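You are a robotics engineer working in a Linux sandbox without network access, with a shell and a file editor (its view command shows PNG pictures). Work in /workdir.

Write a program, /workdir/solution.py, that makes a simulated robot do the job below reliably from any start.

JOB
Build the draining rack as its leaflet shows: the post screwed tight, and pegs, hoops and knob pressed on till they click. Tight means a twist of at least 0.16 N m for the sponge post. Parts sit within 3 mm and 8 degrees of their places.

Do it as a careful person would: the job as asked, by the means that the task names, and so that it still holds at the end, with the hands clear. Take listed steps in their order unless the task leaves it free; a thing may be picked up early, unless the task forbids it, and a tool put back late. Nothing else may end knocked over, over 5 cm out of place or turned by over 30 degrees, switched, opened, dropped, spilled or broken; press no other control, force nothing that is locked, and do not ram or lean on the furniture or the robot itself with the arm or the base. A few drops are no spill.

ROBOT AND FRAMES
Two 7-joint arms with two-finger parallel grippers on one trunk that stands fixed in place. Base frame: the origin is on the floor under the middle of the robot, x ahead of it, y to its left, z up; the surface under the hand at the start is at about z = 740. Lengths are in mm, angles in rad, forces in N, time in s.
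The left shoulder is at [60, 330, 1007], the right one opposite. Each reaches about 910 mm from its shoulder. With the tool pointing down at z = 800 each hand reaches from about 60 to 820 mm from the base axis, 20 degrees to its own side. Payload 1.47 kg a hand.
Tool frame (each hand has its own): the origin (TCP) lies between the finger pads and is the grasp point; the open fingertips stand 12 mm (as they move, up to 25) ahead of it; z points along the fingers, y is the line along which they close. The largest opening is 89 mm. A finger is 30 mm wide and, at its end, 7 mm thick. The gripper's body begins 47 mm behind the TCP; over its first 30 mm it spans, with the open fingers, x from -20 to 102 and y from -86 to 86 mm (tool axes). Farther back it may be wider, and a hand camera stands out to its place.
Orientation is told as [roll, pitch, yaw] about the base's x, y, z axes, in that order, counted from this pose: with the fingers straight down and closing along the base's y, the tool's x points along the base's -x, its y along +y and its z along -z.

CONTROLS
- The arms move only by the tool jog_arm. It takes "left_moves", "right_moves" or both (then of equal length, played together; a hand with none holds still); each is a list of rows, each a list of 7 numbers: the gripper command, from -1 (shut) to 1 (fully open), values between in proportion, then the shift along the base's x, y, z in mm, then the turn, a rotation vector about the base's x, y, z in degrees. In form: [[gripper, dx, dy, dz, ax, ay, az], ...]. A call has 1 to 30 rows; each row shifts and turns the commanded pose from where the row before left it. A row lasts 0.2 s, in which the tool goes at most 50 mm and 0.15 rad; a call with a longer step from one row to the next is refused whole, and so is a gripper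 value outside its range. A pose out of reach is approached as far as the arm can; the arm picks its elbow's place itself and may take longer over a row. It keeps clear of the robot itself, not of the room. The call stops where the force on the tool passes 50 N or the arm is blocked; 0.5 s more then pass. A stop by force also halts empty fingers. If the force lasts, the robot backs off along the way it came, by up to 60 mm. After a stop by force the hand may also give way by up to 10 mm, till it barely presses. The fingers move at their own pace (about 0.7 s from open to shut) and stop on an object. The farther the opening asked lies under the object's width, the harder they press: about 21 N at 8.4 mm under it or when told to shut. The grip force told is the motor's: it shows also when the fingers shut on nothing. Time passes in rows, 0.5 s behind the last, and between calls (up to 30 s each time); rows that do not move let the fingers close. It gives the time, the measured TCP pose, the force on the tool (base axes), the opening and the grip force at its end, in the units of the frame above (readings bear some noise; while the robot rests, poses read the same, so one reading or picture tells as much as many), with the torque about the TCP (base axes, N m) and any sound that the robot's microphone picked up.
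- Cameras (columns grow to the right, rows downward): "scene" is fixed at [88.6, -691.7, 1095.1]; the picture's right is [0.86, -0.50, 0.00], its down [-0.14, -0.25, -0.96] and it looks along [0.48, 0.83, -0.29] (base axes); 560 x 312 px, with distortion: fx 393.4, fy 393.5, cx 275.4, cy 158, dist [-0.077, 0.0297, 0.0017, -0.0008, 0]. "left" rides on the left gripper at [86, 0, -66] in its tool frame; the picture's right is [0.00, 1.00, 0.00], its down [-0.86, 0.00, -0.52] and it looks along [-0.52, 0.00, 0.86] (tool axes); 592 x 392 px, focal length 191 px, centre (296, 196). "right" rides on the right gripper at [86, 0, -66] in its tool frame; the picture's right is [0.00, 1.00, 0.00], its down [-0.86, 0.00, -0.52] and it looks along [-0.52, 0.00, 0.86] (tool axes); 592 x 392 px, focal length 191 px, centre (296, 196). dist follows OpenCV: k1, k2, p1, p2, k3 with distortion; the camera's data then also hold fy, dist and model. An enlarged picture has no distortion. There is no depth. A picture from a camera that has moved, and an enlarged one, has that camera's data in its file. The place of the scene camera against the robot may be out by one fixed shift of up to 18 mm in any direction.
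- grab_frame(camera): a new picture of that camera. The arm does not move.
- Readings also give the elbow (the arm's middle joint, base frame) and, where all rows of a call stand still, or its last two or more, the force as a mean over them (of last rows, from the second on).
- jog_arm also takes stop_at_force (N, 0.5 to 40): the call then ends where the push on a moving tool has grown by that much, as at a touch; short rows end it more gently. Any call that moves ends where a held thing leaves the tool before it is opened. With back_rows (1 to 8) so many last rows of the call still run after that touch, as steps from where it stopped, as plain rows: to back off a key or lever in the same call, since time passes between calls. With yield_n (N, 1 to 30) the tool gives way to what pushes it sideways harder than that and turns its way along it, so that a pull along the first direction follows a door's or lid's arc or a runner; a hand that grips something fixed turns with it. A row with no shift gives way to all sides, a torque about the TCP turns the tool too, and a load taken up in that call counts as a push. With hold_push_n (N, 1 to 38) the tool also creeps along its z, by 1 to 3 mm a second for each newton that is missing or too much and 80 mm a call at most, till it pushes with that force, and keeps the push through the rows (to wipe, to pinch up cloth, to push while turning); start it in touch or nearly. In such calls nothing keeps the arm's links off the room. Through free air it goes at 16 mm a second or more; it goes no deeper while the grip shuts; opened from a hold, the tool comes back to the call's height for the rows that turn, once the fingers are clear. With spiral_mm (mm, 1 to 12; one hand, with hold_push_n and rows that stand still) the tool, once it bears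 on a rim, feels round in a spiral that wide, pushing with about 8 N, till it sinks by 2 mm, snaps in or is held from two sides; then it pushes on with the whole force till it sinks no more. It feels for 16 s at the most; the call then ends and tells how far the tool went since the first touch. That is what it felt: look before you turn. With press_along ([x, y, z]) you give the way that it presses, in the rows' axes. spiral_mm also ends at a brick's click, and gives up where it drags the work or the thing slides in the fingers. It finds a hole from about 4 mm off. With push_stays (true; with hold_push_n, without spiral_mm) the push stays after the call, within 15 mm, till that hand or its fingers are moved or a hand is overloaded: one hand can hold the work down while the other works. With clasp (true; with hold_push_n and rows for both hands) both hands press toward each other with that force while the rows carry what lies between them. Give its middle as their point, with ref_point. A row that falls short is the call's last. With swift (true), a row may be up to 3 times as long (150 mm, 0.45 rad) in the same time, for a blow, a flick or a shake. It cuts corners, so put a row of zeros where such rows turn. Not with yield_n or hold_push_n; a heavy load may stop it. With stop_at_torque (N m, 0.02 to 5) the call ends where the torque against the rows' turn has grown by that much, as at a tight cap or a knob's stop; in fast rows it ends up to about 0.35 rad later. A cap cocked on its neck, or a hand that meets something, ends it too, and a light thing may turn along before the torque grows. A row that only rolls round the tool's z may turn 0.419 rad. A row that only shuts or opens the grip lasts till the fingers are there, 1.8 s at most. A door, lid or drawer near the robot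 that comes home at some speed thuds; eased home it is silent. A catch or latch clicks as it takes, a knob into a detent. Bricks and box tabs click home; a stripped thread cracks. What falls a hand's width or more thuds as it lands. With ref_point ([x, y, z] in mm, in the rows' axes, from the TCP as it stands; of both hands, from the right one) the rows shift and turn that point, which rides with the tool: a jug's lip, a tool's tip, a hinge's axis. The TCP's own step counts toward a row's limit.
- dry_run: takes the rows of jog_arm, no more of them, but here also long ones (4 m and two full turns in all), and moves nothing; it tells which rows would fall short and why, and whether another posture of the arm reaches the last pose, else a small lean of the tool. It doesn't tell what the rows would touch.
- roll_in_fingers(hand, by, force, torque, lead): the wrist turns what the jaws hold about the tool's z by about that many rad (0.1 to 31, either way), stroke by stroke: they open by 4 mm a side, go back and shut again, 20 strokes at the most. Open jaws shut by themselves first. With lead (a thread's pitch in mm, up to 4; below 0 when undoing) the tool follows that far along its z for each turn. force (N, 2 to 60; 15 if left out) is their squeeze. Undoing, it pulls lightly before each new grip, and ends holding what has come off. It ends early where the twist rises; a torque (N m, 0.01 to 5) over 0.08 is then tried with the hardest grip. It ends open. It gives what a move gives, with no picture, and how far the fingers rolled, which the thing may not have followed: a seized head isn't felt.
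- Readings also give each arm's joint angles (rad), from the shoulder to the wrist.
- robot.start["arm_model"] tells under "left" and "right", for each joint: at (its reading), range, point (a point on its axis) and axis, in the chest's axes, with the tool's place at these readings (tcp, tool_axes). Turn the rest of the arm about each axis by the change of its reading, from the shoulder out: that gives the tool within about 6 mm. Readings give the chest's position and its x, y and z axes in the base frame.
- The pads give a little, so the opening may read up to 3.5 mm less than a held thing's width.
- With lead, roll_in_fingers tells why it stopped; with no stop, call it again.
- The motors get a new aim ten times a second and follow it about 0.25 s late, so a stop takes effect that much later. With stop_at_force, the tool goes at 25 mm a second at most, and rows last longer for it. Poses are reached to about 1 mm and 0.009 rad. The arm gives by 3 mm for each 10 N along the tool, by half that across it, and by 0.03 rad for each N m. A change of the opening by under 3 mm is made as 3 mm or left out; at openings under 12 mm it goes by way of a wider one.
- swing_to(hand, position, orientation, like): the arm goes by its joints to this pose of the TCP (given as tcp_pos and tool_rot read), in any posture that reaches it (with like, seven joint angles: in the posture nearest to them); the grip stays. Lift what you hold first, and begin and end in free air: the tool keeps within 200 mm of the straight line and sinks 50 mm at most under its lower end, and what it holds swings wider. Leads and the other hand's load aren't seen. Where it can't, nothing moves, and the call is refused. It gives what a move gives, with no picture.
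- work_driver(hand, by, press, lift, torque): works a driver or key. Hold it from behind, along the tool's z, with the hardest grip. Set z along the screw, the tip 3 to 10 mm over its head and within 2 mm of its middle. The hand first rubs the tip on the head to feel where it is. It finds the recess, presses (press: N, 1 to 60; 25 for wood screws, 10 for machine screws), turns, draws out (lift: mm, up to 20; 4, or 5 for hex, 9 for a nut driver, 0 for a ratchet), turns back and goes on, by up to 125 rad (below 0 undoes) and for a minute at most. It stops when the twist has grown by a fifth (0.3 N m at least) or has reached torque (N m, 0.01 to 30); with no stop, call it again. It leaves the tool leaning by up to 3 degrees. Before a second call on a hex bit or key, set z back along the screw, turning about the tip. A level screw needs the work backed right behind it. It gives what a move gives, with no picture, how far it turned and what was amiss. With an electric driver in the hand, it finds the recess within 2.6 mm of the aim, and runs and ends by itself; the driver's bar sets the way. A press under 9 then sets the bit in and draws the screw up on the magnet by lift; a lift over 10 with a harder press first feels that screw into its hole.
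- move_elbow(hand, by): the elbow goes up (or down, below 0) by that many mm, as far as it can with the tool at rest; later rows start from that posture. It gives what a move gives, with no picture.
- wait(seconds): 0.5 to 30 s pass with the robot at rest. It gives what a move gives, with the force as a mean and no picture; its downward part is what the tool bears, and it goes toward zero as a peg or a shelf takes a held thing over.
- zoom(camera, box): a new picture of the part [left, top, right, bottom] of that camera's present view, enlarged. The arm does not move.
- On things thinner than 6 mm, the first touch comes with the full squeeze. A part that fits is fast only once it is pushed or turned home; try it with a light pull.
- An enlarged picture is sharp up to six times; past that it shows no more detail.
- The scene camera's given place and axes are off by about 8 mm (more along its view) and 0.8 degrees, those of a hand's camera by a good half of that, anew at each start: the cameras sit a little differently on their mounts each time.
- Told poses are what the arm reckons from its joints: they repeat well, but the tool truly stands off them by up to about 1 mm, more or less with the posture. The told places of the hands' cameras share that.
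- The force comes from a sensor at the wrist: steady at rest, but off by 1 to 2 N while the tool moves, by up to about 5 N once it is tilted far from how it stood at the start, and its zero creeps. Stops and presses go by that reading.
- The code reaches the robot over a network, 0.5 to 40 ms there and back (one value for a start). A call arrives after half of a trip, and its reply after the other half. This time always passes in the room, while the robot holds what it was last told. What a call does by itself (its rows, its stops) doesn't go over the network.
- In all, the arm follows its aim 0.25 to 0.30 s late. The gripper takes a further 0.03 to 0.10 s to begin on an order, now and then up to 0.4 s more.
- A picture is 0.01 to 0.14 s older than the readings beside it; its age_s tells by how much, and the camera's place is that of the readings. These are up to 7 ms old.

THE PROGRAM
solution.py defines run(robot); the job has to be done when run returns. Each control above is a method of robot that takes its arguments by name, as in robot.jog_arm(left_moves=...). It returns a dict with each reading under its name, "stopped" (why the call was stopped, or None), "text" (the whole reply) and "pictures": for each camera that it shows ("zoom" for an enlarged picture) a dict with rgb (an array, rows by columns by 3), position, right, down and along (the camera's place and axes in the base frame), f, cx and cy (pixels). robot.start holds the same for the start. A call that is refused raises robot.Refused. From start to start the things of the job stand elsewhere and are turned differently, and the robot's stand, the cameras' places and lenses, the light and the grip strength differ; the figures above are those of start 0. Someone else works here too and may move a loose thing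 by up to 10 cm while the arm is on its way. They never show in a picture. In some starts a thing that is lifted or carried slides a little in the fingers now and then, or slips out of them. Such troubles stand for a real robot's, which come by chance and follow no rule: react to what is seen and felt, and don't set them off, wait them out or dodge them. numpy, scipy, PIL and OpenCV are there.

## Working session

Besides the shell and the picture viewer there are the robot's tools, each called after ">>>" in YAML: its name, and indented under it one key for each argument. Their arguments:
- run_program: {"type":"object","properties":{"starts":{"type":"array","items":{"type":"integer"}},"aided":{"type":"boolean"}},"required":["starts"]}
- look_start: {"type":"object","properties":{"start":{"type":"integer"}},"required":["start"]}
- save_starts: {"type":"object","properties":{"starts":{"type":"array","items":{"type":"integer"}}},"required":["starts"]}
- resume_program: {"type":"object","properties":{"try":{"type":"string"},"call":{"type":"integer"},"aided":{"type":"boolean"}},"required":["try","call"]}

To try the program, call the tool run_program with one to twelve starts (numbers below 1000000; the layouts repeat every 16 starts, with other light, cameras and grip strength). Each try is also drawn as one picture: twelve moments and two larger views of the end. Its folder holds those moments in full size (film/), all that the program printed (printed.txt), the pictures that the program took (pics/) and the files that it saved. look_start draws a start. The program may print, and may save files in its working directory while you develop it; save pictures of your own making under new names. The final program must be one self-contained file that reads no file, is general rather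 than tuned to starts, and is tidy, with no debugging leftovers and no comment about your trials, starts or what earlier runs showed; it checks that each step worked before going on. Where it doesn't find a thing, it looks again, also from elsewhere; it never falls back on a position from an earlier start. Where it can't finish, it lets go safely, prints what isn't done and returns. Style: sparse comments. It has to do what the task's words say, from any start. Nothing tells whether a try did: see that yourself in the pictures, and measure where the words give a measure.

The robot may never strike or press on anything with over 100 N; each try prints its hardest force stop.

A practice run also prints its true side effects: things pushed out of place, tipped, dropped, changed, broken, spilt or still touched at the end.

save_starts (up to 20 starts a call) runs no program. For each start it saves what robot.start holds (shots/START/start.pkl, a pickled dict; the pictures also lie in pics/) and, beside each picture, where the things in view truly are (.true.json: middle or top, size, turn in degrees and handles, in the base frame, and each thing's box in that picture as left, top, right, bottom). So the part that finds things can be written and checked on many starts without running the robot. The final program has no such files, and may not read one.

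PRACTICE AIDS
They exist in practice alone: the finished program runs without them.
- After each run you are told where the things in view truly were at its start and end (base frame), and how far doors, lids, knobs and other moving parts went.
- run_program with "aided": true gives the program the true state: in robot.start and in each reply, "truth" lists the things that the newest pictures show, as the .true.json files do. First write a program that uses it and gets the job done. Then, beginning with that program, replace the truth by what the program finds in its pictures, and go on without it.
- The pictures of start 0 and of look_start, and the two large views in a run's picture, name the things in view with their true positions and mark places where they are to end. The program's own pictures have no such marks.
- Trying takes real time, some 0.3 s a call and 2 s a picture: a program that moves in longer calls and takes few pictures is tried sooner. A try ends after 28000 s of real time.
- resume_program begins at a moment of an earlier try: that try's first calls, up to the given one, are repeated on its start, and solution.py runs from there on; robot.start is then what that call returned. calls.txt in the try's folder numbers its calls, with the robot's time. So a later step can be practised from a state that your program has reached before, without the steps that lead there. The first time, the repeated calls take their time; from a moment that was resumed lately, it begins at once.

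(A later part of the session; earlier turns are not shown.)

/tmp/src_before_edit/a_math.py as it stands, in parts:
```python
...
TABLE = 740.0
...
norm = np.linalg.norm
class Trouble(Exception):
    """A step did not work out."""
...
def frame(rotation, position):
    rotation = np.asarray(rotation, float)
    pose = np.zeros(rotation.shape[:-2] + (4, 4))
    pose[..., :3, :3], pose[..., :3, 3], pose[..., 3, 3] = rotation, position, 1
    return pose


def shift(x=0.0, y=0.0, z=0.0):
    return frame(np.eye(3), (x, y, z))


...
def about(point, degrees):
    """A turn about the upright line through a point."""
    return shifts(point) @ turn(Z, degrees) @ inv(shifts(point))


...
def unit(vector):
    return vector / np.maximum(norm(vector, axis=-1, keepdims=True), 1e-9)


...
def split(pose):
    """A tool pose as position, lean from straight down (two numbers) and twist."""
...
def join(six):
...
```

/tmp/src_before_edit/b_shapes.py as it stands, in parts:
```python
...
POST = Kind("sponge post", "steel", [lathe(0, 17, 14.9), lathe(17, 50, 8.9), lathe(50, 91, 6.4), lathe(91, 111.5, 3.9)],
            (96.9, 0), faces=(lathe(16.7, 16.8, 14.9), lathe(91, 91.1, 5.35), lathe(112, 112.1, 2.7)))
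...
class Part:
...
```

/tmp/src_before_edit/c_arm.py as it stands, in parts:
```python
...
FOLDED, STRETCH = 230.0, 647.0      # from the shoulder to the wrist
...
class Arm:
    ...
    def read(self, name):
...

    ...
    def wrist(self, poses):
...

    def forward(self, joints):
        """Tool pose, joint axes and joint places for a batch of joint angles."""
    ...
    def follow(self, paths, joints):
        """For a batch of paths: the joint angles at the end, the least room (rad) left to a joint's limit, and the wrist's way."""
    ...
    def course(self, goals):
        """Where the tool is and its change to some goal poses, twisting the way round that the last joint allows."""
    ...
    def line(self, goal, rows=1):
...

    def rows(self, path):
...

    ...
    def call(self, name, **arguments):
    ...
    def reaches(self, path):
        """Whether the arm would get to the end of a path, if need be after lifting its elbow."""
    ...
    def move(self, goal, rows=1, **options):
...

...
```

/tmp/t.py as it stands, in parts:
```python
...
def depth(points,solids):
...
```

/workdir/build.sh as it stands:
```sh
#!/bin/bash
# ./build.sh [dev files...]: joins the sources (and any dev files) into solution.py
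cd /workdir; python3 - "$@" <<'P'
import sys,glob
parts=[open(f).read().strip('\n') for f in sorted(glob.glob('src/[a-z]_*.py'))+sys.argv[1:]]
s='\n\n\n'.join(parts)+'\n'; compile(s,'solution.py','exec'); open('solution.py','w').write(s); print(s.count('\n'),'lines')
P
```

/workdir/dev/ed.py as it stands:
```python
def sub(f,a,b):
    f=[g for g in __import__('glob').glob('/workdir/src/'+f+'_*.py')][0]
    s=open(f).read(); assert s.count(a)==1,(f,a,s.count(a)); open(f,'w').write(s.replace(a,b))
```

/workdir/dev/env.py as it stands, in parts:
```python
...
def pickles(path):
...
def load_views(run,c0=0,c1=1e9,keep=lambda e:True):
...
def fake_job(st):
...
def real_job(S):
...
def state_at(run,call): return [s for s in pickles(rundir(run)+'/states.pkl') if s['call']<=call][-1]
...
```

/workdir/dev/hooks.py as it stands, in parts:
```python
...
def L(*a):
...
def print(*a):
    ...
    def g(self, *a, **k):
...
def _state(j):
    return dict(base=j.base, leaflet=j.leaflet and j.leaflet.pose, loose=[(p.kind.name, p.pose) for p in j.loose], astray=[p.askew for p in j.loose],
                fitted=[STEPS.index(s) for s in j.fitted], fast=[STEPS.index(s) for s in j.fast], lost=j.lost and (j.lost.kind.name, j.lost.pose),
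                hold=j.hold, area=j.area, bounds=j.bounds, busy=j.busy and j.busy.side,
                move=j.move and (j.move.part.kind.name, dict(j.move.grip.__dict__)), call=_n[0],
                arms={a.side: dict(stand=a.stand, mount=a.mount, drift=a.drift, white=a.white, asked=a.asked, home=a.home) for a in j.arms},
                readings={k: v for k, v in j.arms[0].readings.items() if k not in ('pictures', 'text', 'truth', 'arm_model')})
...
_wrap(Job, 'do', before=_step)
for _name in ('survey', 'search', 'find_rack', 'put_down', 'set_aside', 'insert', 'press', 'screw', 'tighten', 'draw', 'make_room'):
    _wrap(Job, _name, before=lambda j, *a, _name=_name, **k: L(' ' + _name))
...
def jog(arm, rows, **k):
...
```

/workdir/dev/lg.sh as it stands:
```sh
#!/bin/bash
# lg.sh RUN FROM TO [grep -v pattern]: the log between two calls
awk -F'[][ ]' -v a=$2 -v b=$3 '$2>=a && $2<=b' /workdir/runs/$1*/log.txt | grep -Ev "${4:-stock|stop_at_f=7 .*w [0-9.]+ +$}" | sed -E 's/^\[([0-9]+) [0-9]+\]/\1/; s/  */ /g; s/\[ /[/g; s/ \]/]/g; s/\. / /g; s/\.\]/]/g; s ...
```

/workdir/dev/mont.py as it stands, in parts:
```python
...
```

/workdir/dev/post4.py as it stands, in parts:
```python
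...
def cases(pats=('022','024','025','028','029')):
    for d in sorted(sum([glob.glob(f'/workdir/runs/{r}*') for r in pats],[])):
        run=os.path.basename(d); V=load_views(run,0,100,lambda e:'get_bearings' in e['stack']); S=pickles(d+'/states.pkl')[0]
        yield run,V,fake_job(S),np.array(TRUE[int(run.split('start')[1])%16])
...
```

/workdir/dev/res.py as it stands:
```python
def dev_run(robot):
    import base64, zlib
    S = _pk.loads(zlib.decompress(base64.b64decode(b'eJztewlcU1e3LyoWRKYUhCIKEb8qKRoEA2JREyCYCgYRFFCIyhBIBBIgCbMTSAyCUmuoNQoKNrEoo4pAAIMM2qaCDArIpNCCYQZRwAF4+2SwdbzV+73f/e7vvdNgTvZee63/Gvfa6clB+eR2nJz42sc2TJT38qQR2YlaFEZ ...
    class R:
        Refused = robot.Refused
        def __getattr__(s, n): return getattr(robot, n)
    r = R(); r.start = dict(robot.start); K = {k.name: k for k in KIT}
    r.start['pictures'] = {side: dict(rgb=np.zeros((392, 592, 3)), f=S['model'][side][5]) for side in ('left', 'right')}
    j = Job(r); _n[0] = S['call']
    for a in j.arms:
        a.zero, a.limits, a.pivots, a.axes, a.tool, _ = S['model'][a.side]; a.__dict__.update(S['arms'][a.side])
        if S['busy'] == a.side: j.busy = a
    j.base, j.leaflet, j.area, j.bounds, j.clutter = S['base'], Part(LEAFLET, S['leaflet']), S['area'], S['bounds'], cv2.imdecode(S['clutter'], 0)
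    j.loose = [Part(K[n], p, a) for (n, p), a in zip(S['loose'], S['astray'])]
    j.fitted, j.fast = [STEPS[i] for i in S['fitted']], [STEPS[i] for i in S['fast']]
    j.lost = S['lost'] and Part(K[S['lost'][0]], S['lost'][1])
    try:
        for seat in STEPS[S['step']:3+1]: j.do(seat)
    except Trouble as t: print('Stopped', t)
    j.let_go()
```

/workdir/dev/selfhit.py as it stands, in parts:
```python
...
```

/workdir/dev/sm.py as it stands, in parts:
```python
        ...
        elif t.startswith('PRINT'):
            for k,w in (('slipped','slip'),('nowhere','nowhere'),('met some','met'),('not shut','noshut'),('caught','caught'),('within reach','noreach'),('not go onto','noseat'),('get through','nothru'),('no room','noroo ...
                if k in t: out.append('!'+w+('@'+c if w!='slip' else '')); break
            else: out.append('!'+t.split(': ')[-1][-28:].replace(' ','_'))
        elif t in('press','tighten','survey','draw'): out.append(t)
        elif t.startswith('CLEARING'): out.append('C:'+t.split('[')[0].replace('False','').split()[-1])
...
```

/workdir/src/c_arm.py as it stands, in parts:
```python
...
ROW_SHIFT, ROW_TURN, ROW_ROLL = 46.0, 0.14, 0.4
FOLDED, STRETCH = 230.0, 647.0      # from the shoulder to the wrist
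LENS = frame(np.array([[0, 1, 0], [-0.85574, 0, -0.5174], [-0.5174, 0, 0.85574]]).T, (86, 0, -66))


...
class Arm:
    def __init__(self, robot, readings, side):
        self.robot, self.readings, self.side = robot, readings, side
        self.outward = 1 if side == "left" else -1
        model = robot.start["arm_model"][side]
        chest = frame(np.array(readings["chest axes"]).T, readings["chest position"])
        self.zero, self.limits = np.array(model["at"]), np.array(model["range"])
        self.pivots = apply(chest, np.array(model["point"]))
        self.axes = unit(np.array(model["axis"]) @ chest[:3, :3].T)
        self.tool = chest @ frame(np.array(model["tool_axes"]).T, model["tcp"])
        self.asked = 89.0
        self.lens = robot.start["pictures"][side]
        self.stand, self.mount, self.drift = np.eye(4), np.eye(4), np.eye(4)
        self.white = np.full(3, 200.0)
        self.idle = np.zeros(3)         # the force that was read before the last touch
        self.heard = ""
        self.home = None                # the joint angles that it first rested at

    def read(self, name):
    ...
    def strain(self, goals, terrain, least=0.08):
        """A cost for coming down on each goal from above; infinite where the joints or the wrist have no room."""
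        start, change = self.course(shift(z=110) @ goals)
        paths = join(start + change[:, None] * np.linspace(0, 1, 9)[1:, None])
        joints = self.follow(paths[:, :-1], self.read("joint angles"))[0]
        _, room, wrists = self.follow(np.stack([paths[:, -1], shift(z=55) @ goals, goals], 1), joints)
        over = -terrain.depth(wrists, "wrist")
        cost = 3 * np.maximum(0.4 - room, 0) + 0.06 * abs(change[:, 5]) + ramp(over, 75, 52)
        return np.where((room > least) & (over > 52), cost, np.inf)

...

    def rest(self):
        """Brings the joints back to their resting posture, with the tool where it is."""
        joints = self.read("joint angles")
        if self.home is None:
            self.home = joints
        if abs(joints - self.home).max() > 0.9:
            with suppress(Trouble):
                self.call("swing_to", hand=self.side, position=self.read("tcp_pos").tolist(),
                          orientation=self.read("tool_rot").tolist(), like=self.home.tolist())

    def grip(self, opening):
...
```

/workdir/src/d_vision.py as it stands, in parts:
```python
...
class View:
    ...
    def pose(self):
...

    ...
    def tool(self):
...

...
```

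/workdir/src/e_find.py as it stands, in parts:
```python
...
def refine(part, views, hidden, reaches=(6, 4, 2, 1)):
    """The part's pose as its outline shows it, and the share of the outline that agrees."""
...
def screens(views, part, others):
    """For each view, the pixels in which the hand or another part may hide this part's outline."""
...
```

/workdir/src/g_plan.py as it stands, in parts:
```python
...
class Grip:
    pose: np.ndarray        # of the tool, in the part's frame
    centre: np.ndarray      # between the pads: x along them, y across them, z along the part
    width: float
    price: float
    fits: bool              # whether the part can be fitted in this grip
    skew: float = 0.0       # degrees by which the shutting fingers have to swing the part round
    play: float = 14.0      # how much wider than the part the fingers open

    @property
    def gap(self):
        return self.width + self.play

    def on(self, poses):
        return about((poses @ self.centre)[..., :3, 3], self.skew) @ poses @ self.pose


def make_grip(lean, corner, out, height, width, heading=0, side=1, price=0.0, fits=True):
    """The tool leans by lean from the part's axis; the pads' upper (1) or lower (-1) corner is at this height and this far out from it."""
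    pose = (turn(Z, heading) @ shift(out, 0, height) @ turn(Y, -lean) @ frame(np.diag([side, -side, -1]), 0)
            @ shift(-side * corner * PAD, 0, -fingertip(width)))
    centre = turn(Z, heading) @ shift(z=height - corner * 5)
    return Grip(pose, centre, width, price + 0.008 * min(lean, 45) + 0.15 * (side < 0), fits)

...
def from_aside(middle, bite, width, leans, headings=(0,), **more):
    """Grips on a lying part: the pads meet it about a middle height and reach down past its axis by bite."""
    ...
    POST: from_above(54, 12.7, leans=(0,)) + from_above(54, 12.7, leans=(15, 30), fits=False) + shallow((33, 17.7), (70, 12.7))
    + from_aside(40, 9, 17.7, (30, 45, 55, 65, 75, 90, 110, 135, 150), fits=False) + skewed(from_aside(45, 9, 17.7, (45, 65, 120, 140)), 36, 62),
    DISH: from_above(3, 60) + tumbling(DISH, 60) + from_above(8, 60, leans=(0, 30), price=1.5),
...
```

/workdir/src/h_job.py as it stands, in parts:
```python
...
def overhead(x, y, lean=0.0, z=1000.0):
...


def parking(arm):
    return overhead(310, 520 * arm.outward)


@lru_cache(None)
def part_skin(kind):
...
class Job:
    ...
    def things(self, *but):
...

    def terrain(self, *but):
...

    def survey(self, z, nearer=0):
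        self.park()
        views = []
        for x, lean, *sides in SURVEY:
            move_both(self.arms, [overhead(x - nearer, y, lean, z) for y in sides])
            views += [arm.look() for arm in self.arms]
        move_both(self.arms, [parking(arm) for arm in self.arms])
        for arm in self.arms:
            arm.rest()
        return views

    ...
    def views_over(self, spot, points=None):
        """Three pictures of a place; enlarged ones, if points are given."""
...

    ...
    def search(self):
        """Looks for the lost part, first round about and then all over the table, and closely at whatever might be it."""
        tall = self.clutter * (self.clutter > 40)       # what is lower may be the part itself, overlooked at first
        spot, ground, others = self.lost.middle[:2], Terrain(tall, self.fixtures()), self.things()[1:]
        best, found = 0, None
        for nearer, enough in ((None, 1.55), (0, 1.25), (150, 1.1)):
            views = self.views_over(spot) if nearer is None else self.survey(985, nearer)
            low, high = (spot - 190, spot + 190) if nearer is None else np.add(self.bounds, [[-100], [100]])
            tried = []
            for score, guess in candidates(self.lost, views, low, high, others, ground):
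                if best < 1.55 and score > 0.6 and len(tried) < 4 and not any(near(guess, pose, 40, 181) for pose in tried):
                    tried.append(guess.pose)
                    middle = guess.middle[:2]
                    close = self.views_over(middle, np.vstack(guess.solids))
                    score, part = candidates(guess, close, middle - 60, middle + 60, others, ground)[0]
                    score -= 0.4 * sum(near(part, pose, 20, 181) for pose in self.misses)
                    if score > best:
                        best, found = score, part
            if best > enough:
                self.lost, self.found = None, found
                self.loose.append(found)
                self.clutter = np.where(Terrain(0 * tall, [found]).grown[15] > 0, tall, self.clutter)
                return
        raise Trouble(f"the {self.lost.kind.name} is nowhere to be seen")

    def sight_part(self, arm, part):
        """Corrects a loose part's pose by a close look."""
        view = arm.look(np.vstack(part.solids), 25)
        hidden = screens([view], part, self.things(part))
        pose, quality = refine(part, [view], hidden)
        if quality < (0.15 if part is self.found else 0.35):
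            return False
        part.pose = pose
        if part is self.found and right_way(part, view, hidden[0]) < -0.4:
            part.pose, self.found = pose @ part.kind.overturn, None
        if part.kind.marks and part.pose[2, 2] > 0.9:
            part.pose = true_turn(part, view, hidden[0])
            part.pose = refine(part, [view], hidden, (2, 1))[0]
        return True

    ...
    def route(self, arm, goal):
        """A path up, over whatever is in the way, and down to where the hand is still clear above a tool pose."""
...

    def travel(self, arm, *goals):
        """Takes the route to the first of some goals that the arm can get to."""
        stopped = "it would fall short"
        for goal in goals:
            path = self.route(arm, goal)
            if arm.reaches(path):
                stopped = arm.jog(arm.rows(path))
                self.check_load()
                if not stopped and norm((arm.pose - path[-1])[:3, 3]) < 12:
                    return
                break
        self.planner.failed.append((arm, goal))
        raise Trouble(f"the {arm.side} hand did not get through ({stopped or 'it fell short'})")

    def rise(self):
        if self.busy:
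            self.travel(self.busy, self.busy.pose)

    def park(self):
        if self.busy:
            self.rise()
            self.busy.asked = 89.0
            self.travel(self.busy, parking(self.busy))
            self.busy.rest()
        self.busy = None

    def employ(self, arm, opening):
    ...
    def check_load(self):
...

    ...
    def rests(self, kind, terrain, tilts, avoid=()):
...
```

```bash
cd /workdir && grep -n "home\|\.rest()\|contorted" src/*.py dev/*.py | cut -c1-150; python3 - <<'P'
exec(open('/workdir/dev/ed.py').read())
sub('c','''        self.home = None                # the joint angles that it first rested at
''','')
sub('c','''FOLDED, STRETCH = 230.0, 647.0      # from the shoulder to the wrist
''','''FOLDED, STRETCH = 230.0, 647.0      # from the shoulder to the wrist
RESTING = [-0.25, -0.6, -0.35, 2.45, -0.2, 1.3, 0.0]    # joint angles with the elbow straight up, far from every limit
''')
sub('c','''    def rest(self):
        """Brings the joints back to their resting posture, with the tool where it is."""
        joints = self.read("joint angles")
        if self.home is None:
            self.home = joints
        if abs(joints - self.home).max() > 0.9:
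            with suppress(Trouble):
                self.call("swing_to", hand=self.side, position=self.read("tcp_pos").tolist(),
                          orientation=self.read("tool_rot").tolist(), like=self.home.tolist())
''','''    @property
    def parking(self):
        return join(np.array([310, 520 * self.outward, 1000, 0, 0, np.pi]))

    @property
    def rested(self):
        return abs(self.read("joint angles") - RESTING)[:6].max() < 0.6

    def rest(self):
        """Swings the arm through free air into its resting posture."""
        if not self.rested:
            with suppress(Trouble):
                self.call("swing_to", hand=self.side, position=self.parking[:3, 3].tolist(), orientation=[0, 0, np.pi], like=RESTING)
''')
sub('h','''def parking(arm):
    return overhead(310, 520 * arm.outward)


''','')
sub('h','[parking(arm) for arm in self.arms]','[arm.parking for arm in self.arms]')
sub('h','''    def travel(self, arm, *goals):
        """Takes the route to the first of some goals that the arm can get to."""
        stopped = "it would fall short"
        for goal in goals:
            path = self.route(arm, goal)
            if arm.reaches(path):
                stopped = arm.jog(arm.rows(path))
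                self.check_load()
                if not stopped and norm((arm.pose - path[-1])[:3, 3]) < 12:
                    return
                break
        self.planner.failed.append((arm, goal))
        raise Trouble(f"the {arm.side} hand did not get through ({stopped or 'it fell short'})")

    def rise(self):
        if self.busy:
            self.travel(self.busy, self.busy.pose)

    def park(self):
        if self.busy:
            self.rise()
            self.busy.asked = 89.0
            self.travel(self.busy, parking(self.busy))
            self.busy.rest()
        self.busy = None
''','''    def go(self, arm, *goals):
        """Takes the route to the first of some goals that the arm can get to; tells whether there is one."""
        for goal in goals:
            path = self.route(arm, goal)
            if arm.reaches(path):
                stopped = arm.jog(arm.rows(path))
                self.check_load()
                if stopped or norm((arm.pose - path[-1])[:3, 3]) > 12:
                    self.planner.failed.append((arm, goal))
                    raise Trouble(f"the {arm.side} hand did not get through ({stopped or 'it fell short'})")
                return True
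        return False

    def unwind(self, arm):
        """Frees an arm whose joints are at their ends: lifts it and draws it back as far as it will go, then lets it rest."""
        for place in ((*arm.pose[:2, 3], 1020), arm.parking[:3, 3]):
            arm.move(frame(arm.pose[:3, :3], place))
            self.check_load()
            if arm.pose[2, 3] < 930:
                raise Trouble(f"the {arm.side} hand does not come up")
        arm.rest()
        self.check_load()

    def travel(self, arm, *goals):
        """Goes to the first of some goals that the arm can get to, if need be by way of its resting posture."""
        if self.go(arm, *goals):
            return
        if not arm.rested:
            self.unwind(arm)
            if self.go(arm, *goals):
                return
        self.planner.failed.append((arm, goals[-1]))
        raise Trouble(f"the {arm.side} hand can't get there")

    def rise(self):
        if self.busy and not self.go(self.busy, self.busy.pose):
            self.unwind(self.busy)

    def park(self):
        if self.busy:
            self.rise()
            self.busy.asked = 89.0
            self.travel(self.busy, self.busy.parking)
            self.busy.rest()
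        self.busy = None
''')
P
sed -i 's/, home=a.home//' dev/hooks.py; sed -i "s/for _name in ('survey', /for _name in ('unwind', 'survey', /" dev/hooks.py; sed -i "s/'tighten','survey','draw')/'tighten','survey','draw','unwind')/; s/('get through','nothru')/('get through','nothru'),('get there','nothere')/" dev/sm.py
python3 - <<'P'
exec(open('/workdir/dev/env.py').read())
s=state_at('032_start66',600); r=s['readings']; print(r['left_tool_rot'],r['left_tcp_pos'])
P
```

```text
src/c_arm.py:37:        self.home = None                # the joint angles that it first rested at
src/c_arm.py:60:    def contorted(self):
src/c_arm.py:167:        if self.home is None:
src/c_arm.py:168:            self.home = joints
src/c_arm.py:169:        if abs(joints - self.home).max() > 0.9:
src/c_arm.py:172:                          orientation=self.read("tool_rot").tolist(), like=self.home.tolist())
src/h_job.py:61:            arm.rest()
src/h_job.py:269:            self.busy.rest()
src/h_job.py:517:        """Presses a part home with the shut fingertips; tells whether it clicked."""
src/h_job.py:591:        if self.busy and self.busy.contorted:
dev/hooks.py:25:                arms={a.side: dict(stand=a.stand, mount=a.mount, drift=a.drift, white=a.white, asked=a.asked, home=a.home) for a in j.
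[-0.005, 0.005, 3.14] [310.4, 520.7, 1000.4]
```

```bash
cd /workdir && cat > dev/ax.py <<'P'
exec(open('/workdir/dev/env.py').read())
import os
for d in sorted(sum([glob.glob(f'/workdir/runs/{r}*') for r in sys.argv[1].split(',')],[])):
    for v in load_views(os.path.basename(d),keep=lambda e:e['stack'][0]=='sight_part'):
        j=fake_job(v.state); c=v.pose[:3,3]; u=unit(v.pose[:3,:3]@np.r_[(np.array(v.rgb.shape[1::-1])/2-v.centre)/v.f,1])
        part=min(j.loose,key=lambda p:norm(np.cross(p.middle-c,u)))
        if part.kind.height<50 or abs(part.pose[2,2])>.5: continue
        hid=screens([v],part,j.things(part)); a=unit(part.pose[:3,2]*(1,1,0)); out=[]
        for s in (0,-7,7,-14,14):
            p,q=refine(replace(part,pose=shift(*s*a)@part.pose),[v],hid); out.append((q,(Part(part.kind,p).middle-part.middle)@a))
        if max(o[0] for o in out)>out[0][0]+0.02 or out[0][0]<.7: print(os.path.basename(d),v.call,part.kind.name,' '.join('%.2f/%.1f'%o for o in out),flush=True)
P
python3 dev/ax.py 029,030,032
```

```text
029_start44 22 cup peg 0.93/1.0 0.92/0.8 0.98/1.4 0.90/0.4 0.95/1.8
029_start44 63 cup peg 0.82/0.4 0.84/-1.3 0.79/1.2 0.64/-3.2 0.65/2.5
029_start44 102 cup peg 0.85/-0.7 0.85/-0.8 0.87/-0.6 0.29/-13.5 0.41/9.0
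029_start44 148 cup peg 0.93/0.6 0.90/0.2 0.97/1.2 0.88/-0.3 0.86/1.7
029_start44 189 cup peg 0.90/0.5 0.90/0.2 0.92/0.7 0.29/-13.8 0.30/13.3
029_start44 557 sponge post 0.38/-2.7 0.38/-3.4 0.30/9.9 0.38/-13.4 0.27/15.8
029_start45 475 sponge post 0.72/1.7 0.56/-7.3 0.79/3.9 0.51/-13.6 0.54/13.1
029_start46 484 sponge post 0.82/-3.1 0.85/-4.7 0.47/-1.6 0.40/-13.9 0.41/12.7
029_start47 759 sponge post 0.51/2.2 0.43/-4.5 0.49/2.8 0.43/-15.6 0.61/14.6
029_start47 777 sponge post 0.52/1.2 0.44/-4.6 0.68/1.6 0.43/-15.9 0.47/19.4
029_start47 795 sponge post 0.52/1.6 0.44/-4.8 0.51/2.0 0.38/-15.9 0.50/19.9
029_start47 813 sponge post 0.54/1.5 0.44/-4.6 0.55/2.0 0.39/-15.8 0.59/19.8
029_start47 849 sponge post 0.59/0.8 0.54/-12.2 0.87/1.2 0.39/-12.9 0.37/18.9
029_start47 867 sponge post 0.51/1.3 0.41/-5.3 0.50/1.8 0.37/-16.3 0.59/19.6
029_start47 903 sponge post 0.53/1.1 0.45/-4.8 0.50/1.4 0.38/-15.9 0.45/19.5
029_start47 921 sponge post 0.58/0.9 0.47/-4.8 0.55/1.2 0.39/-15.7 0.60/19.3
029_start47 939 sponge post 0.54/1.2 0.45/-5.1 0.53/1.6 0.35/-16.2 0.45/19.5
029_start47 993 sponge post 0.52/0.8 0.42/-4.6 0.53/1.3 0.39/-16.0 0.56/19.1
029_start47 1011 sponge post 0.73/0.9 0.68/-5.1 0.76/1.2 0.46/-15.7 0.54/19.1
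029_start47 1029 sponge post 0.48/1.0 0.40/-4.8 0.69/1.4 0.40/-15.5 0.52/19.1
029_start47 1065 sponge post 0.57/1.9 0.50/-4.5 0.54/2.3 0.48/-15.6 0.55/15.2
029_start47 1119 sponge post 0.53/1.0 0.48/-4.7 0.53/1.4 0.44/-15.7 0.46/19.4
029_start47 1137 sponge post 0.47/1.2 0.66/-5.0 0.81/1.6 0.42/-15.7 0.65/19.4
029_start47 1155 sponge post 0.53/1.9 0.46/-4.7 0.50/2.2 0.37/-16.0 0.51/15.1
030_start55 22 cup peg 0.95/0.7 0.94/0.5 0.98/1.0 0.58/-8.7 0.96/1.3
030_start55 518 sponge post 0.65/-0.7 0.65/-0.9 0.51/11.1 0.52/-11.9 0.46/16.8
030_start58 22 cup peg 0.93/1.2 0.90/0.7 0.95/1.9 0.67/-1.8 0.90/2.1
030_start59 63 cup peg 0.94/2.2 0.91/2.0 0.98/2.7 0.56/-12.2 0.93/3.0
030_start59 145 cup peg 0.94/-0.5 0.92/-0.8 0.98/0.0 0.90/-1.2 0.93/0.4
030_start59 559 sponge post 0.76/0.3 0.64/-4.8 0.78/1.8 0.53/-13.7 0.40/12.8
030_start63 532 sponge post 0.71/2.2 0.62/-2.6 0.79/4.2 0.48/-11.7 0.59/8.6
032_start64 22 cup peg 0.93/1.8 0.91/1.5 0.98/2.5 0.42/-12.3 0.93/2.8
032_start65 22 cup peg 0.93/0.4 0.91/0.2 0.98/0.9 0.57/-10.3 0.95/1.1
032_start65 63 cup peg 0.91/0.8 0.91/0.5 0.97/1.4 0.90/-0.3 0.95/1.9
032_start65 235 cup peg 0.94/-0.5 0.91/-0.8 0.98/-0.0 0.91/-1.1 0.95/0.3
032_start66 487 sponge post 0.55/0.5 0.52/-6.7 0.71/8.6 0.40/-14.1 0.73/10.4
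032_start67 64 cup peg 0.91/0.2 0.89/-0.2 0.96/1.0 0.84/-1.0 0.81/1.5
032_start68 22 cup peg 0.94/-1.0 0.91/-1.3 0.96/-0.2 0.84/-2.0 0.68/1.2
032_start69 100 cup peg 0.95/1.2 0.98/0.9 0.92/1.5 0.56/-12.4 0.83/2.2
032_start69 485 sponge post 0.63/-0.2 0.50/-5.5 0.66/2.7 0.43/-12.0 0.52/10.3
032_start70 61 cup peg 0.95/0.6 0.92/0.3 0.98/1.0 0.87/-0.3 0.95/1.3
032_start70 100 cup peg 0.95/1.0 0.92/0.7 0.98/1.4 0.91/0.4 0.96/1.7
032_start70 600 sponge post 0.32/3.6 0.25/-0.1 0.33/4.9 0.34/-13.1 0.21/15.4
032_start70 655 sponge post 0.67/2.0 0.59/-2.7 0.77/4.2 0.52/-13.1 0.58/6.7
032_start71 524 sponge post 0.69/-0.5 0.67/-0.8 0.47/4.1 0.60/-11.2 0.38/17.1
```

```bash
cd /workdir && python3 - <<'P'
exec(open('/workdir/dev/ed.py').read())
sub('h','''        pose, quality = refine(part, [view], hidden)
        if quality < (0.15''','''        along = part.pose[:3, 2] * (1, 1, 0) * (part.kind is POST)       # its outline tells little of how far along it lies
        pose, quality = max((refine(replace(part, pose=shift(*by * along) @ part.pose), [view], hidden) for by in (0, -8, 8)),
                            key=lambda result: result[1])
        if quality < (0.15''')
sub('g','from_aside(40, 9, 17.7, (30, 45','from_aside(44, 9, 17.7, (30, 45')
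sub('h','''                    close = self.views_over(middle, np.vstack(guess.solids))
''','''                    close = self.views_over(middle, np.vstack(guess.solids))
''')
P
python3 dev/selfhit.py | grep post; python3 dev/mkres.py 032_start67 531 12; ./build.sh dev/hooks.py dev/res.py; tail -30 dev/hooks.py
```

```text
sponge post 67 ['7:90+/s0/w18=-1.5', '8:90-/s0/w18=-1.5', '61:140+/s-45/w18=1.8', '62:140+/s45/w18=1.8', '65:140-/s-45/w18=1.8', '66:140-/s45/w18=1.8']
032_start67 call 511 step 12
2115 lines
    L('   sight_load q %.2f/%.2f' % (_last[0], max(_last)), d[:3, 3], np.degrees(Rotation.from_matrix(d[:3, :3]).as_rotvec())); return r
Job.sight_load = _sight_load
def _rel(arm):
    j = _J[0]; seat = _seat[0]
    if j.hold is None or j.base is None: return arm.pose[:3, 3]
    p = arm.pose @ j.hold; return np.r_[(p - j.base @ seat.pose)[:3, 3], np.degrees(p[:2, 2])]
_bear = Arm.bear; _jog = Arm.jog; _trace = []
def bear(arm, force, depth):
    a = _rel(arm); _trace[:] = [1]; _bear(arm, force, depth)
    L('    bear', force, a, '->', _rel(arm), 'F', arm.read('contact_force') - arm.idle, arm.heard); L('       ', *_trace[1:]); _trace.clear()
def jog(arm, rows, **k):
    r = _jog(arm, rows, **k)
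    if _trace: f = arm.read('contact_force') - arm.idle; _trace.append('%.1f:%.0f(%.1f)' % (_rel(arm)[2] % 100, f[2], norm(f[:2])))
    return r
Arm.bear, Arm.jog = bear, jog
_sr = Job.sight_rack
def _sight_rack(j, view, *a):
    r = _sr(j, view, *a); seat = _seat[0]
    if _sys._getframe(2).f_code.co_name == 'sits' and seat.kind in (PEG, HOOP):
        part = Part(seat.kind, j.base @ seat.pose); others = [o for o in j.things() if norm((o.middle - part.middle)[:2]) > 3]
        x, q = _fit([Outline(view, seat.kind.solids, seat.kind.colour, moved(part.pose, part.pose[:3, 3]), screens([view], part, others)[0])], (.3, .3, 1, .05, .05, 0), (5, 3, 2, 1))
        L('   TILT q %.2f' % q, x[:3], np.degrees([x[4], -x[3]]))
    return r
Job.sight_rack = _sight_rack
_run = run
def run(robot):
    t0 = _time.time()
    try: dev_run(robot) if 'dev_run' in globals() else _run(robot)
    except Exception: _print(_tb.format_exc()[-250:]); L(_tb.format_exc())
    _print('wall %.0f sim %.0f' % (_time.time() - t0, _J[0].arms[0].readings['t']))
```

```bash
cd /workdir && python3 - <<'P'
s=open('dev/res.py').read()
s=s.replace("    try:\n        for seat in","    [p for p in j.loose if p.kind is POST][0].pose = shift(418,-130,740); j.busy = j.arms[1]; j.busy.asked = 32.0\n    try:\n        for seat in")
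open('dev/res.py','w').write(s)
P
./build.sh dev/hooks.py dev/res.py
```

```text
2116 lines
```

>>> resume_program:
  try: "032_start67"
  call: 531

```text
start 67: the program ran to its end; ended at 503 s after 44 calls; force stops 0; side effects: none; picture: runs/033_start67/film.png
truly, at the start (base frame, mm): draining rack base middle [639.0, -87.0, 752.0], turned -89.0 degrees; peg tip middle [531.0, 336.0, 750.0], turned -18.0 degrees; peg tip middle [466.0, -118.0, 750.0], turned 68.0 degrees; peg tip middle [501.0, 247.0, 750.0], turned 106.0 degrees; peg tip middle [501.0, -270.0, 750.0], turned -9.0 degrees; cutlery beaker middle [424.0, -238.0, 780.0], turned -23.0 degrees; cutlery divider middle [796.0, -395.0, 788.0], turned -55.0 degrees; sponge dish middle [391.0, -366.0, 747.0], turned -144.0 degrees; brush hanger middle [476.0, -50.0, 747.0], turned 45.0 degrees; plate hoop middle [692.0, 247.0, 779.0], turned -92.0 degrees; plate hoop middle [691.0, 194.0, 779.0], turned -86.0 degrees; plate hoop middle [598.0, 136.0, 779.0], turned -103.0 degrees; plate hoop middle [662.0, 83.0, 779.0], turned -92.0 degrees; cup peg middle [426.0, 98.0, 750.0], turned -76.0 degrees; cup peg middle [582.0, 210.0, 750.0], turned -87.0 degrees; cup peg middle [368.0, -16.0, 750.0], turned 99.0 degrees
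truly, at the end (base frame, mm): draining rack base middle [640.0, -87.0, 752.0], turned -89.0 degrees; peg tip middle [698.0, -109.0, 833.0], turned -46.0 degrees; peg tip middle [694.0, 30.0, 833.0], turned 55.0 degrees; peg tip middle [695.0, -16.0, 833.0], turned 109.0 degrees; peg tip middle [697.0, -62.0, 833.0], turned -156.0 degrees; cutlery beaker middle [424.0, -238.0, 780.0], turned -23.0 degrees; cutlery divider middle [796.0, -395.0, 788.0], turned -55.0 degrees; sponge dish middle [391.0, -366.0, 747.0], turned -144.0 degrees; brush hanger middle [476.0, -50.0, 747.0], turned 45.0 degrees; plate hoop middle [613.0, -73.0, 791.0], turned -89.0 degrees; plate hoop middle [612.0, 29.0, 791.0], turned -89.0 degrees; plate hoop middle [612.0, -5.0, 791.0], turned -89.0 degrees; plate hoop middle [613.0, -39.0, 791.0], turned -89.0 degrees; cup peg middle [696.0, -62.0, 793.0], turned -152.0 degrees; cup peg middle [697.0, -109.0, 793.0], turned -153.0 degrees; cup peg middle [694.0, 30.0, 793.0], turned -109.0 degrees
[543] Stopped the sponge post could not be fitted
[547] While letting go: the right hand does not come up
[551] While letting go: the right hand does not come up
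[555] While letting go: the right hand does not come up
wall 25 sim 503
```

```bash
cd /workdir && W=330 dev/lg.sh 033_start67 0 525; python3 - <<'P'
import cv2
im=cv2.imread('/workdir/runs/033_start67/film.png'); print(im.shape)
P
ls runs/033_start67/film
```

```text
511 STEP 12 sponge post
512 DRY 4 t: row 1, 2, 3, 4 (row 1: the arm would meet the robot's body; short by 22.0 mm and 0.0 rad; another posture of the arm reaches the last pose)
513 ELBOW [332.9 -300 893.2] [3.1 -2 -1.5 2.1 -2.4 2.9 2.6]
514 DRY 4 t: row 1, 2, 3, 4 (row 1: joint 1, 2 at its end (1 is at the shoulder); short by 9.0 mm and 0.0 rad; another posture of the arm reaches the last pose)
514 unwind
515 PRINT sponge post: the right hand does not come up
516 DRY 4 t: row 1, 2, 3, 4 (row 1: the arm would meet the robot's body; short by 21.0 mm and 0.0 rad; another posture of the arm reaches the last pose)
517 ELBOW [334 -298.9 893.8] [3.1 -2 -1.5 2.1 -2.4 2.9 2.6]
518 DRY 4 t: row 1, 2, 3, 4 (row 1: the arm would meet the robot's body; short by 21.0 mm and 0.0 rad; another posture of the arm reaches the last pose)
518 unwind
519 PRINT sponge post: the right hand does not come up
520 DRY 4 t: row 1, 2, 3, 4 (row 1: the arm would meet the robot's body; short by 24.0 mm and 0.0 rad; another posture of the arm reaches the last pose)
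521 ELBOW [334.1 -299 895.1] [3.1 -2 -1.5 2.1 -2.4 2.9 2.6]
522 DRY 4 t: row 1, 2, 3, 4 (row 1: the arm would meet the robot's body; short by 24.0 mm and 0.0 rad; another posture of the arm reaches the last pose)
522 unwind
523 PRINT sponge post: the right hand does not come up
524 DRY 4 t: row 1, 2, 3, 4 (row 1: the arm would meet the robot's body; short by 24.0 mm and 0.0 rad; another posture of the arm reaches the last pose)
525 ELBOW [334.1 -299 895.1] [3.1 -2 -1.5 2.1 -2.4 2.9 2.6]
(1000, 1280, 3)
00_0s.png
01_29s.png
02_54s.png
03_84s.png
04_106s.png
05_132s.png
06_175s.png
07_217s.png
08_270s.png
09_334s.png
10_414s.png
11_503s.png
```

```bash
cd /workdir && python3 - <<'P'
s=open('dev/res.py').read()
a=s.index("    try:\n        for seat in")
s=s[:a]+'''    arm = j.busy
    L(arm.read('joint angles'), arm.read('elbow'), arm.pose[:3,3], arm.pose[:3,2], arm.wrist(arm.pose))
    for up in (60, 200):
      for share in (0, 0.5, 1):
        for tw in (-40, 0, 40):
            six = split(arm.pose); six[2] += up; six[3:5] *= 1 - share; g = join(six); g = about(g[:3,3], tw) @ g
            rows = arm.rows(arm.line(g)); t = robot.dry_run(right_moves=rows)['text']
            L('T', up, share, tw, len(rows), t[26:190])
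'''
open('dev/res2.py','w').write(s)
P
./build.sh dev/hooks.py dev/res2.py
```

```text
2120 lines
```

>>> resume_program:
  try: "032_start67"
  call: 531

```text
start 67: the program ran to its end; ended at 486 s after 18 calls; force stops 0; side effects: none; picture: runs/034_start67/film.png
truly, at the start (base frame, mm): draining rack base middle [639.0, -87.0, 752.0], turned -89.0 degrees; peg tip middle [531.0, 336.0, 750.0], turned -18.0 degrees; peg tip middle [466.0, -118.0, 750.0], turned 68.0 degrees; peg tip middle [501.0, 247.0, 750.0], turned 106.0 degrees; peg tip middle [501.0, -270.0, 750.0], turned -9.0 degrees; cutlery beaker middle [424.0, -238.0, 780.0], turned -23.0 degrees; cutlery divider middle [796.0, -395.0, 788.0], turned -55.0 degrees; sponge dish middle [391.0, -366.0, 747.0], turned -144.0 degrees; brush hanger middle [476.0, -50.0, 747.0], turned 45.0 degrees; plate hoop middle [692.0, 247.0, 779.0], turned -92.0 degrees; plate hoop middle [691.0, 194.0, 779.0], turned -86.0 degrees; plate hoop middle [598.0, 136.0, 779.0], turned -103.0 degrees; plate hoop middle [662.0, 83.0, 779.0], turned -92.0 degrees; cup peg middle [426.0, 98.0, 750.0], turned -76.0 degrees; cup peg middle [582.0, 210.0, 750.0], turned -87.0 degrees; cup peg middle [368.0, -16.0, 750.0], turned 99.0 degrees
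truly, at the end (base frame, mm): draining rack base middle [640.0, -87.0, 752.0], turned -89.0 degrees; peg tip middle [698.0, -109.0, 833.0], turned -46.0 degrees; peg tip middle [694.0, 30.0, 833.0], turned 55.0 degrees; peg tip middle [695.0, -16.0, 833.0], turned 109.0 degrees; peg tip middle [697.0, -62.0, 833.0], turned -156.0 degrees; cutlery beaker middle [424.0, -238.0, 780.0], turned -23.0 degrees; cutlery divider middle [796.0, -395.0, 788.0], turned -55.0 degrees; sponge dish middle [391.0, -366.0, 747.0], turned -144.0 degrees; brush hanger middle [476.0, -50.0, 747.0], turned 45.0 degrees; plate hoop middle [613.0, -73.0, 791.0], turned -89.0 degrees; plate hoop middle [612.0, 29.0, 791.0], turned -89.0 degrees; plate hoop middle [612.0, -5.0, 791.0], turned -89.0 degrees; plate hoop middle [613.0, -39.0, 791.0], turned -89.0 degrees; cup peg middle [696.0, -62.0, 793.0], turned -152.0 degrees; cup peg middle [697.0, -109.0, 793.0], turned -153.0 degrees; cup peg middle [694.0, 30.0, 793.0], turned -109.0 degrees
wall 4 sim 486
```

```bash
cd /workdir && cut -c1-200 runs/034_start67/log.txt
```

```text
[511 486] [ 3.1 -2.  -1.5  2.1 -2.5  2.9  2.5] [ 331.  -300.   886.9] [ 404.4 -106.5  788.6] [ 0.4 -0.8 -0.4] [242.6  39.3 927.8]
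[511 486] T 60 0 -40 9 t: row 1, 2, 3, 4, 5, 6, 7, 8, 9 (row 1: joint 1, 2 at its end (1 is at the shoulder); short by 6.0 mm and 0.07 rad; another posture of the arm reaches the last pos
[511 486] T 60 0 0 2 t: row 1, 2 (row 1: the arm would meet the robot's body; short by 26.0 mm and 0.0 rad; another posture of the arm reaches the last pose)
[511 486] T 60 0 40 9 
[511 486] T 60 0.5 -40 9 t: row 2, 3, 4, 5, 6, 7, 8, 9 (row 2: the arm would meet the robot's body; short by 7.0 mm and 0.105 rad; another posture of the arm reaches the last pose)
[511 486] T 60 0.5 0 5 
[511 486] T 60 0.5 40 9 
[511 486] T 60 1 -40 11 t: row 2, 3, 4, 5, 6, 7, 8, 9, 10, 11 (row 2: the arm would meet the robot's body; short by 5.0 mm and 0.122 rad; another posture of the arm reaches the last pose)
[511 486] T 60 1 0 9 
[511 486] T 60 1 40 11 
[511 486] T 200 0 -40 9 t: row 1, 2, 3, 4, 5, 6, 7, 8, 9 (row 1: joint 1, 2 at its end (1 is at the shoulder); short by 21.0 mm and 0.07 rad; another posture of the arm reaches the last po
[511 486] T 200 0 0 5 t: row 1, 2, 3, 4, 5 (row 1: the arm would meet the robot's body; short by 36.0 mm and 0.0 rad; another posture of the arm reaches the last pose)
[511 486] T 200 0 40 9 
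[511 486] T 200 0.5 -40 9 t: row 1, 2, 3, 4, 5, 6, 7, 8, 9 (row 1: the arm would meet the robot's body; short by 7.0 mm and 0.035 rad; another posture of the arm reaches the last pose)
[511 486] T 200 0.5 0 5 t: row 2, 3, 4, 5 (row 2: the arm would meet the robot's body; short by 11.0 mm and 0.035 rad; another posture of the arm reaches the last pose)
[511 486] T 200 0.5 40 9 
[511 486] T 200 1 -40 11 t: row 1, 2, 3, 4, 5, 6, 7, 8, 9, 10, 11 (row 1: the arm would meet the robot's body; short by 7.0 mm and 0.052 rad; another posture of the arm reaches the last pos
[511 486] T 200 1 0 9 
[511 486] T 200 1 40 11 
```

```bash
cd /workdir && python3 - <<'P'
exec(open('/workdir/dev/env.py').read())
S=state_at('032_start67',511); j=real_job(S); arm=j.arms[1]
V=load_views('032_start67',517,527); goal=V[-1].tool@np.eye(4); goal=shift(z=-14)@goal
print(arm.read('joint angles'))
def pred(arm,goals):
    start, change = arm.course(shift(z=110) @ goals)
    paths = join(start + change[:, None] * np.linspace(0, 1, 9)[1:, None])
    joints = arm.follow(paths[:, :-1], arm.read("joint angles"))[0]
    q, room, wrists = arm.follow(np.stack([paths[:, -1], shift(z=55) @ goals, goals], 1), joints)
    return q,room,arm.forward(q)[2][:,3]
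print(pred(arm,goal[None]))
arm.readings=V[0].state['readings']; print(arm.read('joint angles')); print(pred(arm,goal[None]))
# statistics of actual joints at looks
Q=[]
import os
for d in sorted(glob.glob('/workdir/runs/03[02]*')+glob.glob('/workdir/runs/029*')):
    for e in pickles(d+'/views.pkl'):
        if e['stack'][0] in('put_down','sight_part','insert','tighten','press') or e['stack'][:2]==['check_rack','tighten']:
            r=e['state']['readings']; q=r[e['side']+'_joint angles']; el=r[e['side']+'_elbow']
            if abs(q[0])>2.5 or q[5]>2.3 or el[2]<1000 or abs(q[1])>1.7: print(os.path.basename(d),e['state']['call'],e['stack'][0],e['state']['move'] and e['state']['move'][0],np.array(q),np.int32(el))
P
```

```text
[ 0.89 -1.35 -0.89  2.36 -0.9   1.85  0.28]
(array([[ 1.28,  0.61, -0.27,  2.08, -0.83,  1.3 ,  2.65]]), array([0.41]), array([[ 133.73, -133.37, 1217.92]]))
[ 1.34 -1.63 -1.45  2.69 -1.92  1.32 -2.25]
(array([[ 3.04, -2.02, -1.53,  2.11, -2.56,  2.93,  2.48]]), array([-0.07]), array([[ 329.27, -303.82,  882.34]]))
029_start44 116 put_down cup peg [ 2.66 -0.38 -2.27  2.27 -0.37  0.76 -2.49] [ 203  359 1266]
029_start46 501 put_down sponge post [ 2.83 -0.64 -2.04  2.36  1.15 -0.24  0.87] [ 258 -346 1229]
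029_start47 721 sight_part plate hoop [ 2.43 -1.8  -1.2   1.03 -1.62  1.13 -0.56] [ 310 -483  959]
029_start47 730 put_down sponge post [ 2.69 -1.35 -1.64  2.38 -2.12  1.64  1.95] [ 341 -407 1068]
030_start55 35 insert cup peg [ 1.24  1.62 -1.34  1.13  0.38  0.64  1.35] [203  69 982]
030_start55 75 insert cup peg [ 1.3   1.63 -1.32  1.25  0.58  0.34  1.07] [186  62 977]
030_start63 541 put_down sponge post [-0.64  1.54  1.16  2.1  -0.93  0.1  -0.86] [ 323 -467  994]
032_start66 157 insert cup peg [ 2.85 -0.97 -2.65  1.93 -0.48 -0.67 -0.24] [ 323 -385 1134]
032_start67 285 insert peg tip [ 3.02 -1.02 -2.09  1.23 -1.13  1.31  1.46] [ 326 -317 1138]
032_start67 517 sight_part plate hoop [ 1.34 -1.63 -1.45  2.69 -1.92  1.32 -2.25] [  42 -627  995]
032_start67 527 put_down sponge post [ 3.06 -1.72 -1.59  2.06 -2.    2.74  2.82] [ 353 -302  962]
032_start70 149 put_down cup peg [ 2.86 -0.56 -2.09  2.21 -1.    0.9  -0.92] [ 243  335 1242]
032_start71 35 insert cup peg [ 1.24  1.62 -1.35  1.13  0.38  0.63  1.35] [203  69 980]
032_start71 75 insert cup peg [ 1.3   1.64 -1.32  1.25  0.57  0.34  1.09] [185  62 975]
```

```bash
cd /workdir && python3 - <<'P'
exec(open('/workdir/dev/env.py').read())
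import os
def pred(arm,goals):
    start, change = arm.course(shift(z=110) @ goals)
    paths = join(start + change[:, None] * np.linspace(0, 1, 9)[1:, None])
    joints = arm.follow(paths[:, :-1], arm.read("joint angles"))[0]
    q, room, wrists = arm.follow(np.stack([paths[:, -1], shift(z=55) @ goals, goals], 1), joints)
    return q[0],room[0],arm.forward(q)[2][0,3]
n=0
for d in sorted(glob.glob('/workdir/runs/03[012]*')+glob.glob('/workdir/runs/029*')):
    j=real_job(pickles(d+'/states.pkl')[0]); last=None
    for e in pickles(d+'/views.pkl'):
        r=e['state']['readings']; arm=j.arms[e['side']=='right']
        if e['stack'][0]=='sight_part': last=r
        elif e['stack'][0] in('put_down','insert') and last:
            arm.readings=r; goal=shift(z=-12)@arm.told; arm.readings=last; last=None
            q,room,el=pred(arm,goal[None]); n+=1
            if (room<0.1 or el[2]<1000) and not(e['stack'][0]=='insert' and 'post' in e['state']['move'][0]): print(os.path.basename(d),e['state']['call'],e['stack'][0],e['state']['move'][0],'%.2f'%room,q,int(el[2]),'real',np.array(r[e['side']+'_joint angles']))
print(n)
P
```

```text
029_start44 689 insert sponge dish 0.08 [ 0.54  0.83 -0.45  1.09  0.16  1.48  2.43] 1169 real [ 0.58  0.85 -0.55  1.07  0.23  1.51  2.39]
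029_start46 117 insert cup peg -1.00 [ 0.72  0.73 -0.53  1.83 -1.09 -0.44 -2.01] 1195 real [ 0.28  0.72  0.11  1.52 -2.69 -0.15 -0.61]
029_start47 730 put_down sponge post 0.35 [ 2.68 -1.6  -1.61  2.4  -2.29  1.82  1.85] 996 real [ 2.69 -1.35 -1.64  2.38 -2.12  1.64  1.95]
030_start55 75 insert cup peg 0.46 [ 1.28  1.6  -1.26  1.25  0.44  0.31  1.17] 982 real [ 1.3   1.63 -1.32  1.25  0.58  0.34  1.07]
031_start50 223 insert cup peg 0.41 [ 2.37 -1.61 -1.88  1.66 -0.74  0.23 -0.98] 979 real [ 2.35 -1.62 -1.85  1.67 -0.81  0.25 -0.91]
031_start50 711 put_down sponge post -1.00 [ 0.76  1.4  -1.43  0.54 -1.49 -2.37  3.39] 1050 real [-0.18  1.11  0.87  1.27 -0.21  1.62  0.88]
031_start51 365 insert peg tip -0.21 [ 3.26 -0.99 -2.45  1.24 -0.48  0.61 -0.29] 1132 real [ 3.06 -1.24 -1.94  1.17 -1.1   0.86 -0.06]
031_start51 698 put_down sponge post -0.19 [ 3.24 -0.57 -2.2   2.27 -1.77  1.02  2.33] 1236 real [ 3.06 -0.69 -1.99  2.29 -1.82  1.16  2.27]
031_start51 838 insert sponge dish -0.25 [ 3.3  -0.41 -3.16  2.14 -0.46 -0.21  0.37] 1254 real [ 2.37 -0.68 -2.12  1.97 -1.72  0.3   1.22]
031_start51 905 insert brush hanger -0.31 [ 3.36 -0.47 -3.03  1.76 -0.72  0.67  1.35] 1245 real [ 2.8  -0.61 -2.31  1.72 -1.12  0.93  1.52]
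032_start65 165 put_down cup peg -1.00 [ 1.35  0.35 -0.84  2.42  0.47  0.43  0.13] 1270 real [ 1.44  0.33 -0.93  2.42  0.45  0.46  0.14]
032_start65 189 insert cup peg -0.14 [-2.85 -0.77  3.2   1.56  1.14  0.66  1.28] 1180 real [-2.21 -0.97  2.25  1.54  1.72  1.16  1.23]
032_start66 157 insert cup peg -0.20 [ 3.26 -0.95 -3.2   1.83 -0.63 -0.85  0.28] 1135 real [ 2.85 -0.97 -2.65  1.93 -0.48 -0.67 -0.24]
032_start67 285 insert peg tip -0.05 [ 3.06 -0.98 -2.2   1.25 -1.05  1.23  1.44] 1145 real [ 3.02 -1.02 -2.09  1.23 -1.13  1.31  1.46]
032_start67 527 put_down sponge post -0.07 [ 3.05 -2.01 -1.53  2.12 -2.55  2.93  2.48] 883 real [ 3.06 -1.72 -1.59  2.06 -2.    2.74  2.82]
032_start69 176 insert cup peg 0.08 [ 1.57  1.1  -1.18  2.32  2.97  0.78 -1.98] 1120 real [ 1.7   1.37 -1.28  2.34  2.92  0.83 -1.65]
032_start71 75 insert cup peg 0.45 [ 1.29  1.61 -1.27  1.25  0.44  0.31  1.19] 979 real [ 1.3   1.64 -1.32  1.25  0.57  0.34  1.09]
450
```

```bash
cd /workdir && python3 - <<'P'
exec(open('/workdir/dev/ed.py').read())
sub('c','''infinite where the joints or the wrist have no room."""''','''infinite where the joints, the wrist or the elbow have no room."""''')
sub('c','''        _, room, wrists = self.follow(np.stack([paths[:, -1], shift(z=55) @ goals, goals], 1), joints)
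        over = -terrain.depth(wrists, "wrist")
''','''        joints, room, wrists = self.follow(np.stack([paths[:, -1], shift(z=55) @ goals, goals], 1), joints)
        over, elbow = -terrain.depth(wrists, "wrist"), self.forward(joints)[2][:, 3, 2]
''')
sub('c','''np.where((room > least) & (over > 52), cost, np.inf)''','''np.where((room > least) & (over > 52) & (elbow > TABLE + 205), cost, np.inf)''')
sub('h','''        """Frees an arm whose joints are at their ends: lifts it and draws it back as far as it will go, then lets it rest."""
        for place in ((*arm.pose[:2, 3], 1020), arm.parking[:3, 3]):
            arm.move(frame(arm.pose[:3, :3], place))
            self.check_load()
            if arm.pose[2, 3] < 930:
                raise Trouble(f"the {arm.side} hand does not come up")
        arm.rest()
''','''        """Frees an arm whose joints are at their ends: lifts the hand, upright, draws it back as far as it will go, and rests."""
        x, y, *_, twist = split(arm.pose)
        goals = [join(np.array([x, y, 1010, 0, 0, twist + by])) for by in (0, 0.7, -0.7)]
        arm.move(next((goal for goal in goals if arm.reaches(arm.line(goal))), goals[0]))
        if arm.pose[2, 3] < 930 or arm.move(frame(arm.pose[:3, :3], arm.parking[:3, 3])) and abs(arm.pose[0, 3]) > 520:
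            raise Trouble(f"the {arm.side} hand does not come free")
        arm.rest()
''')
P
./build.sh dev/hooks.py dev/res.py
```

```text
2116 lines
```

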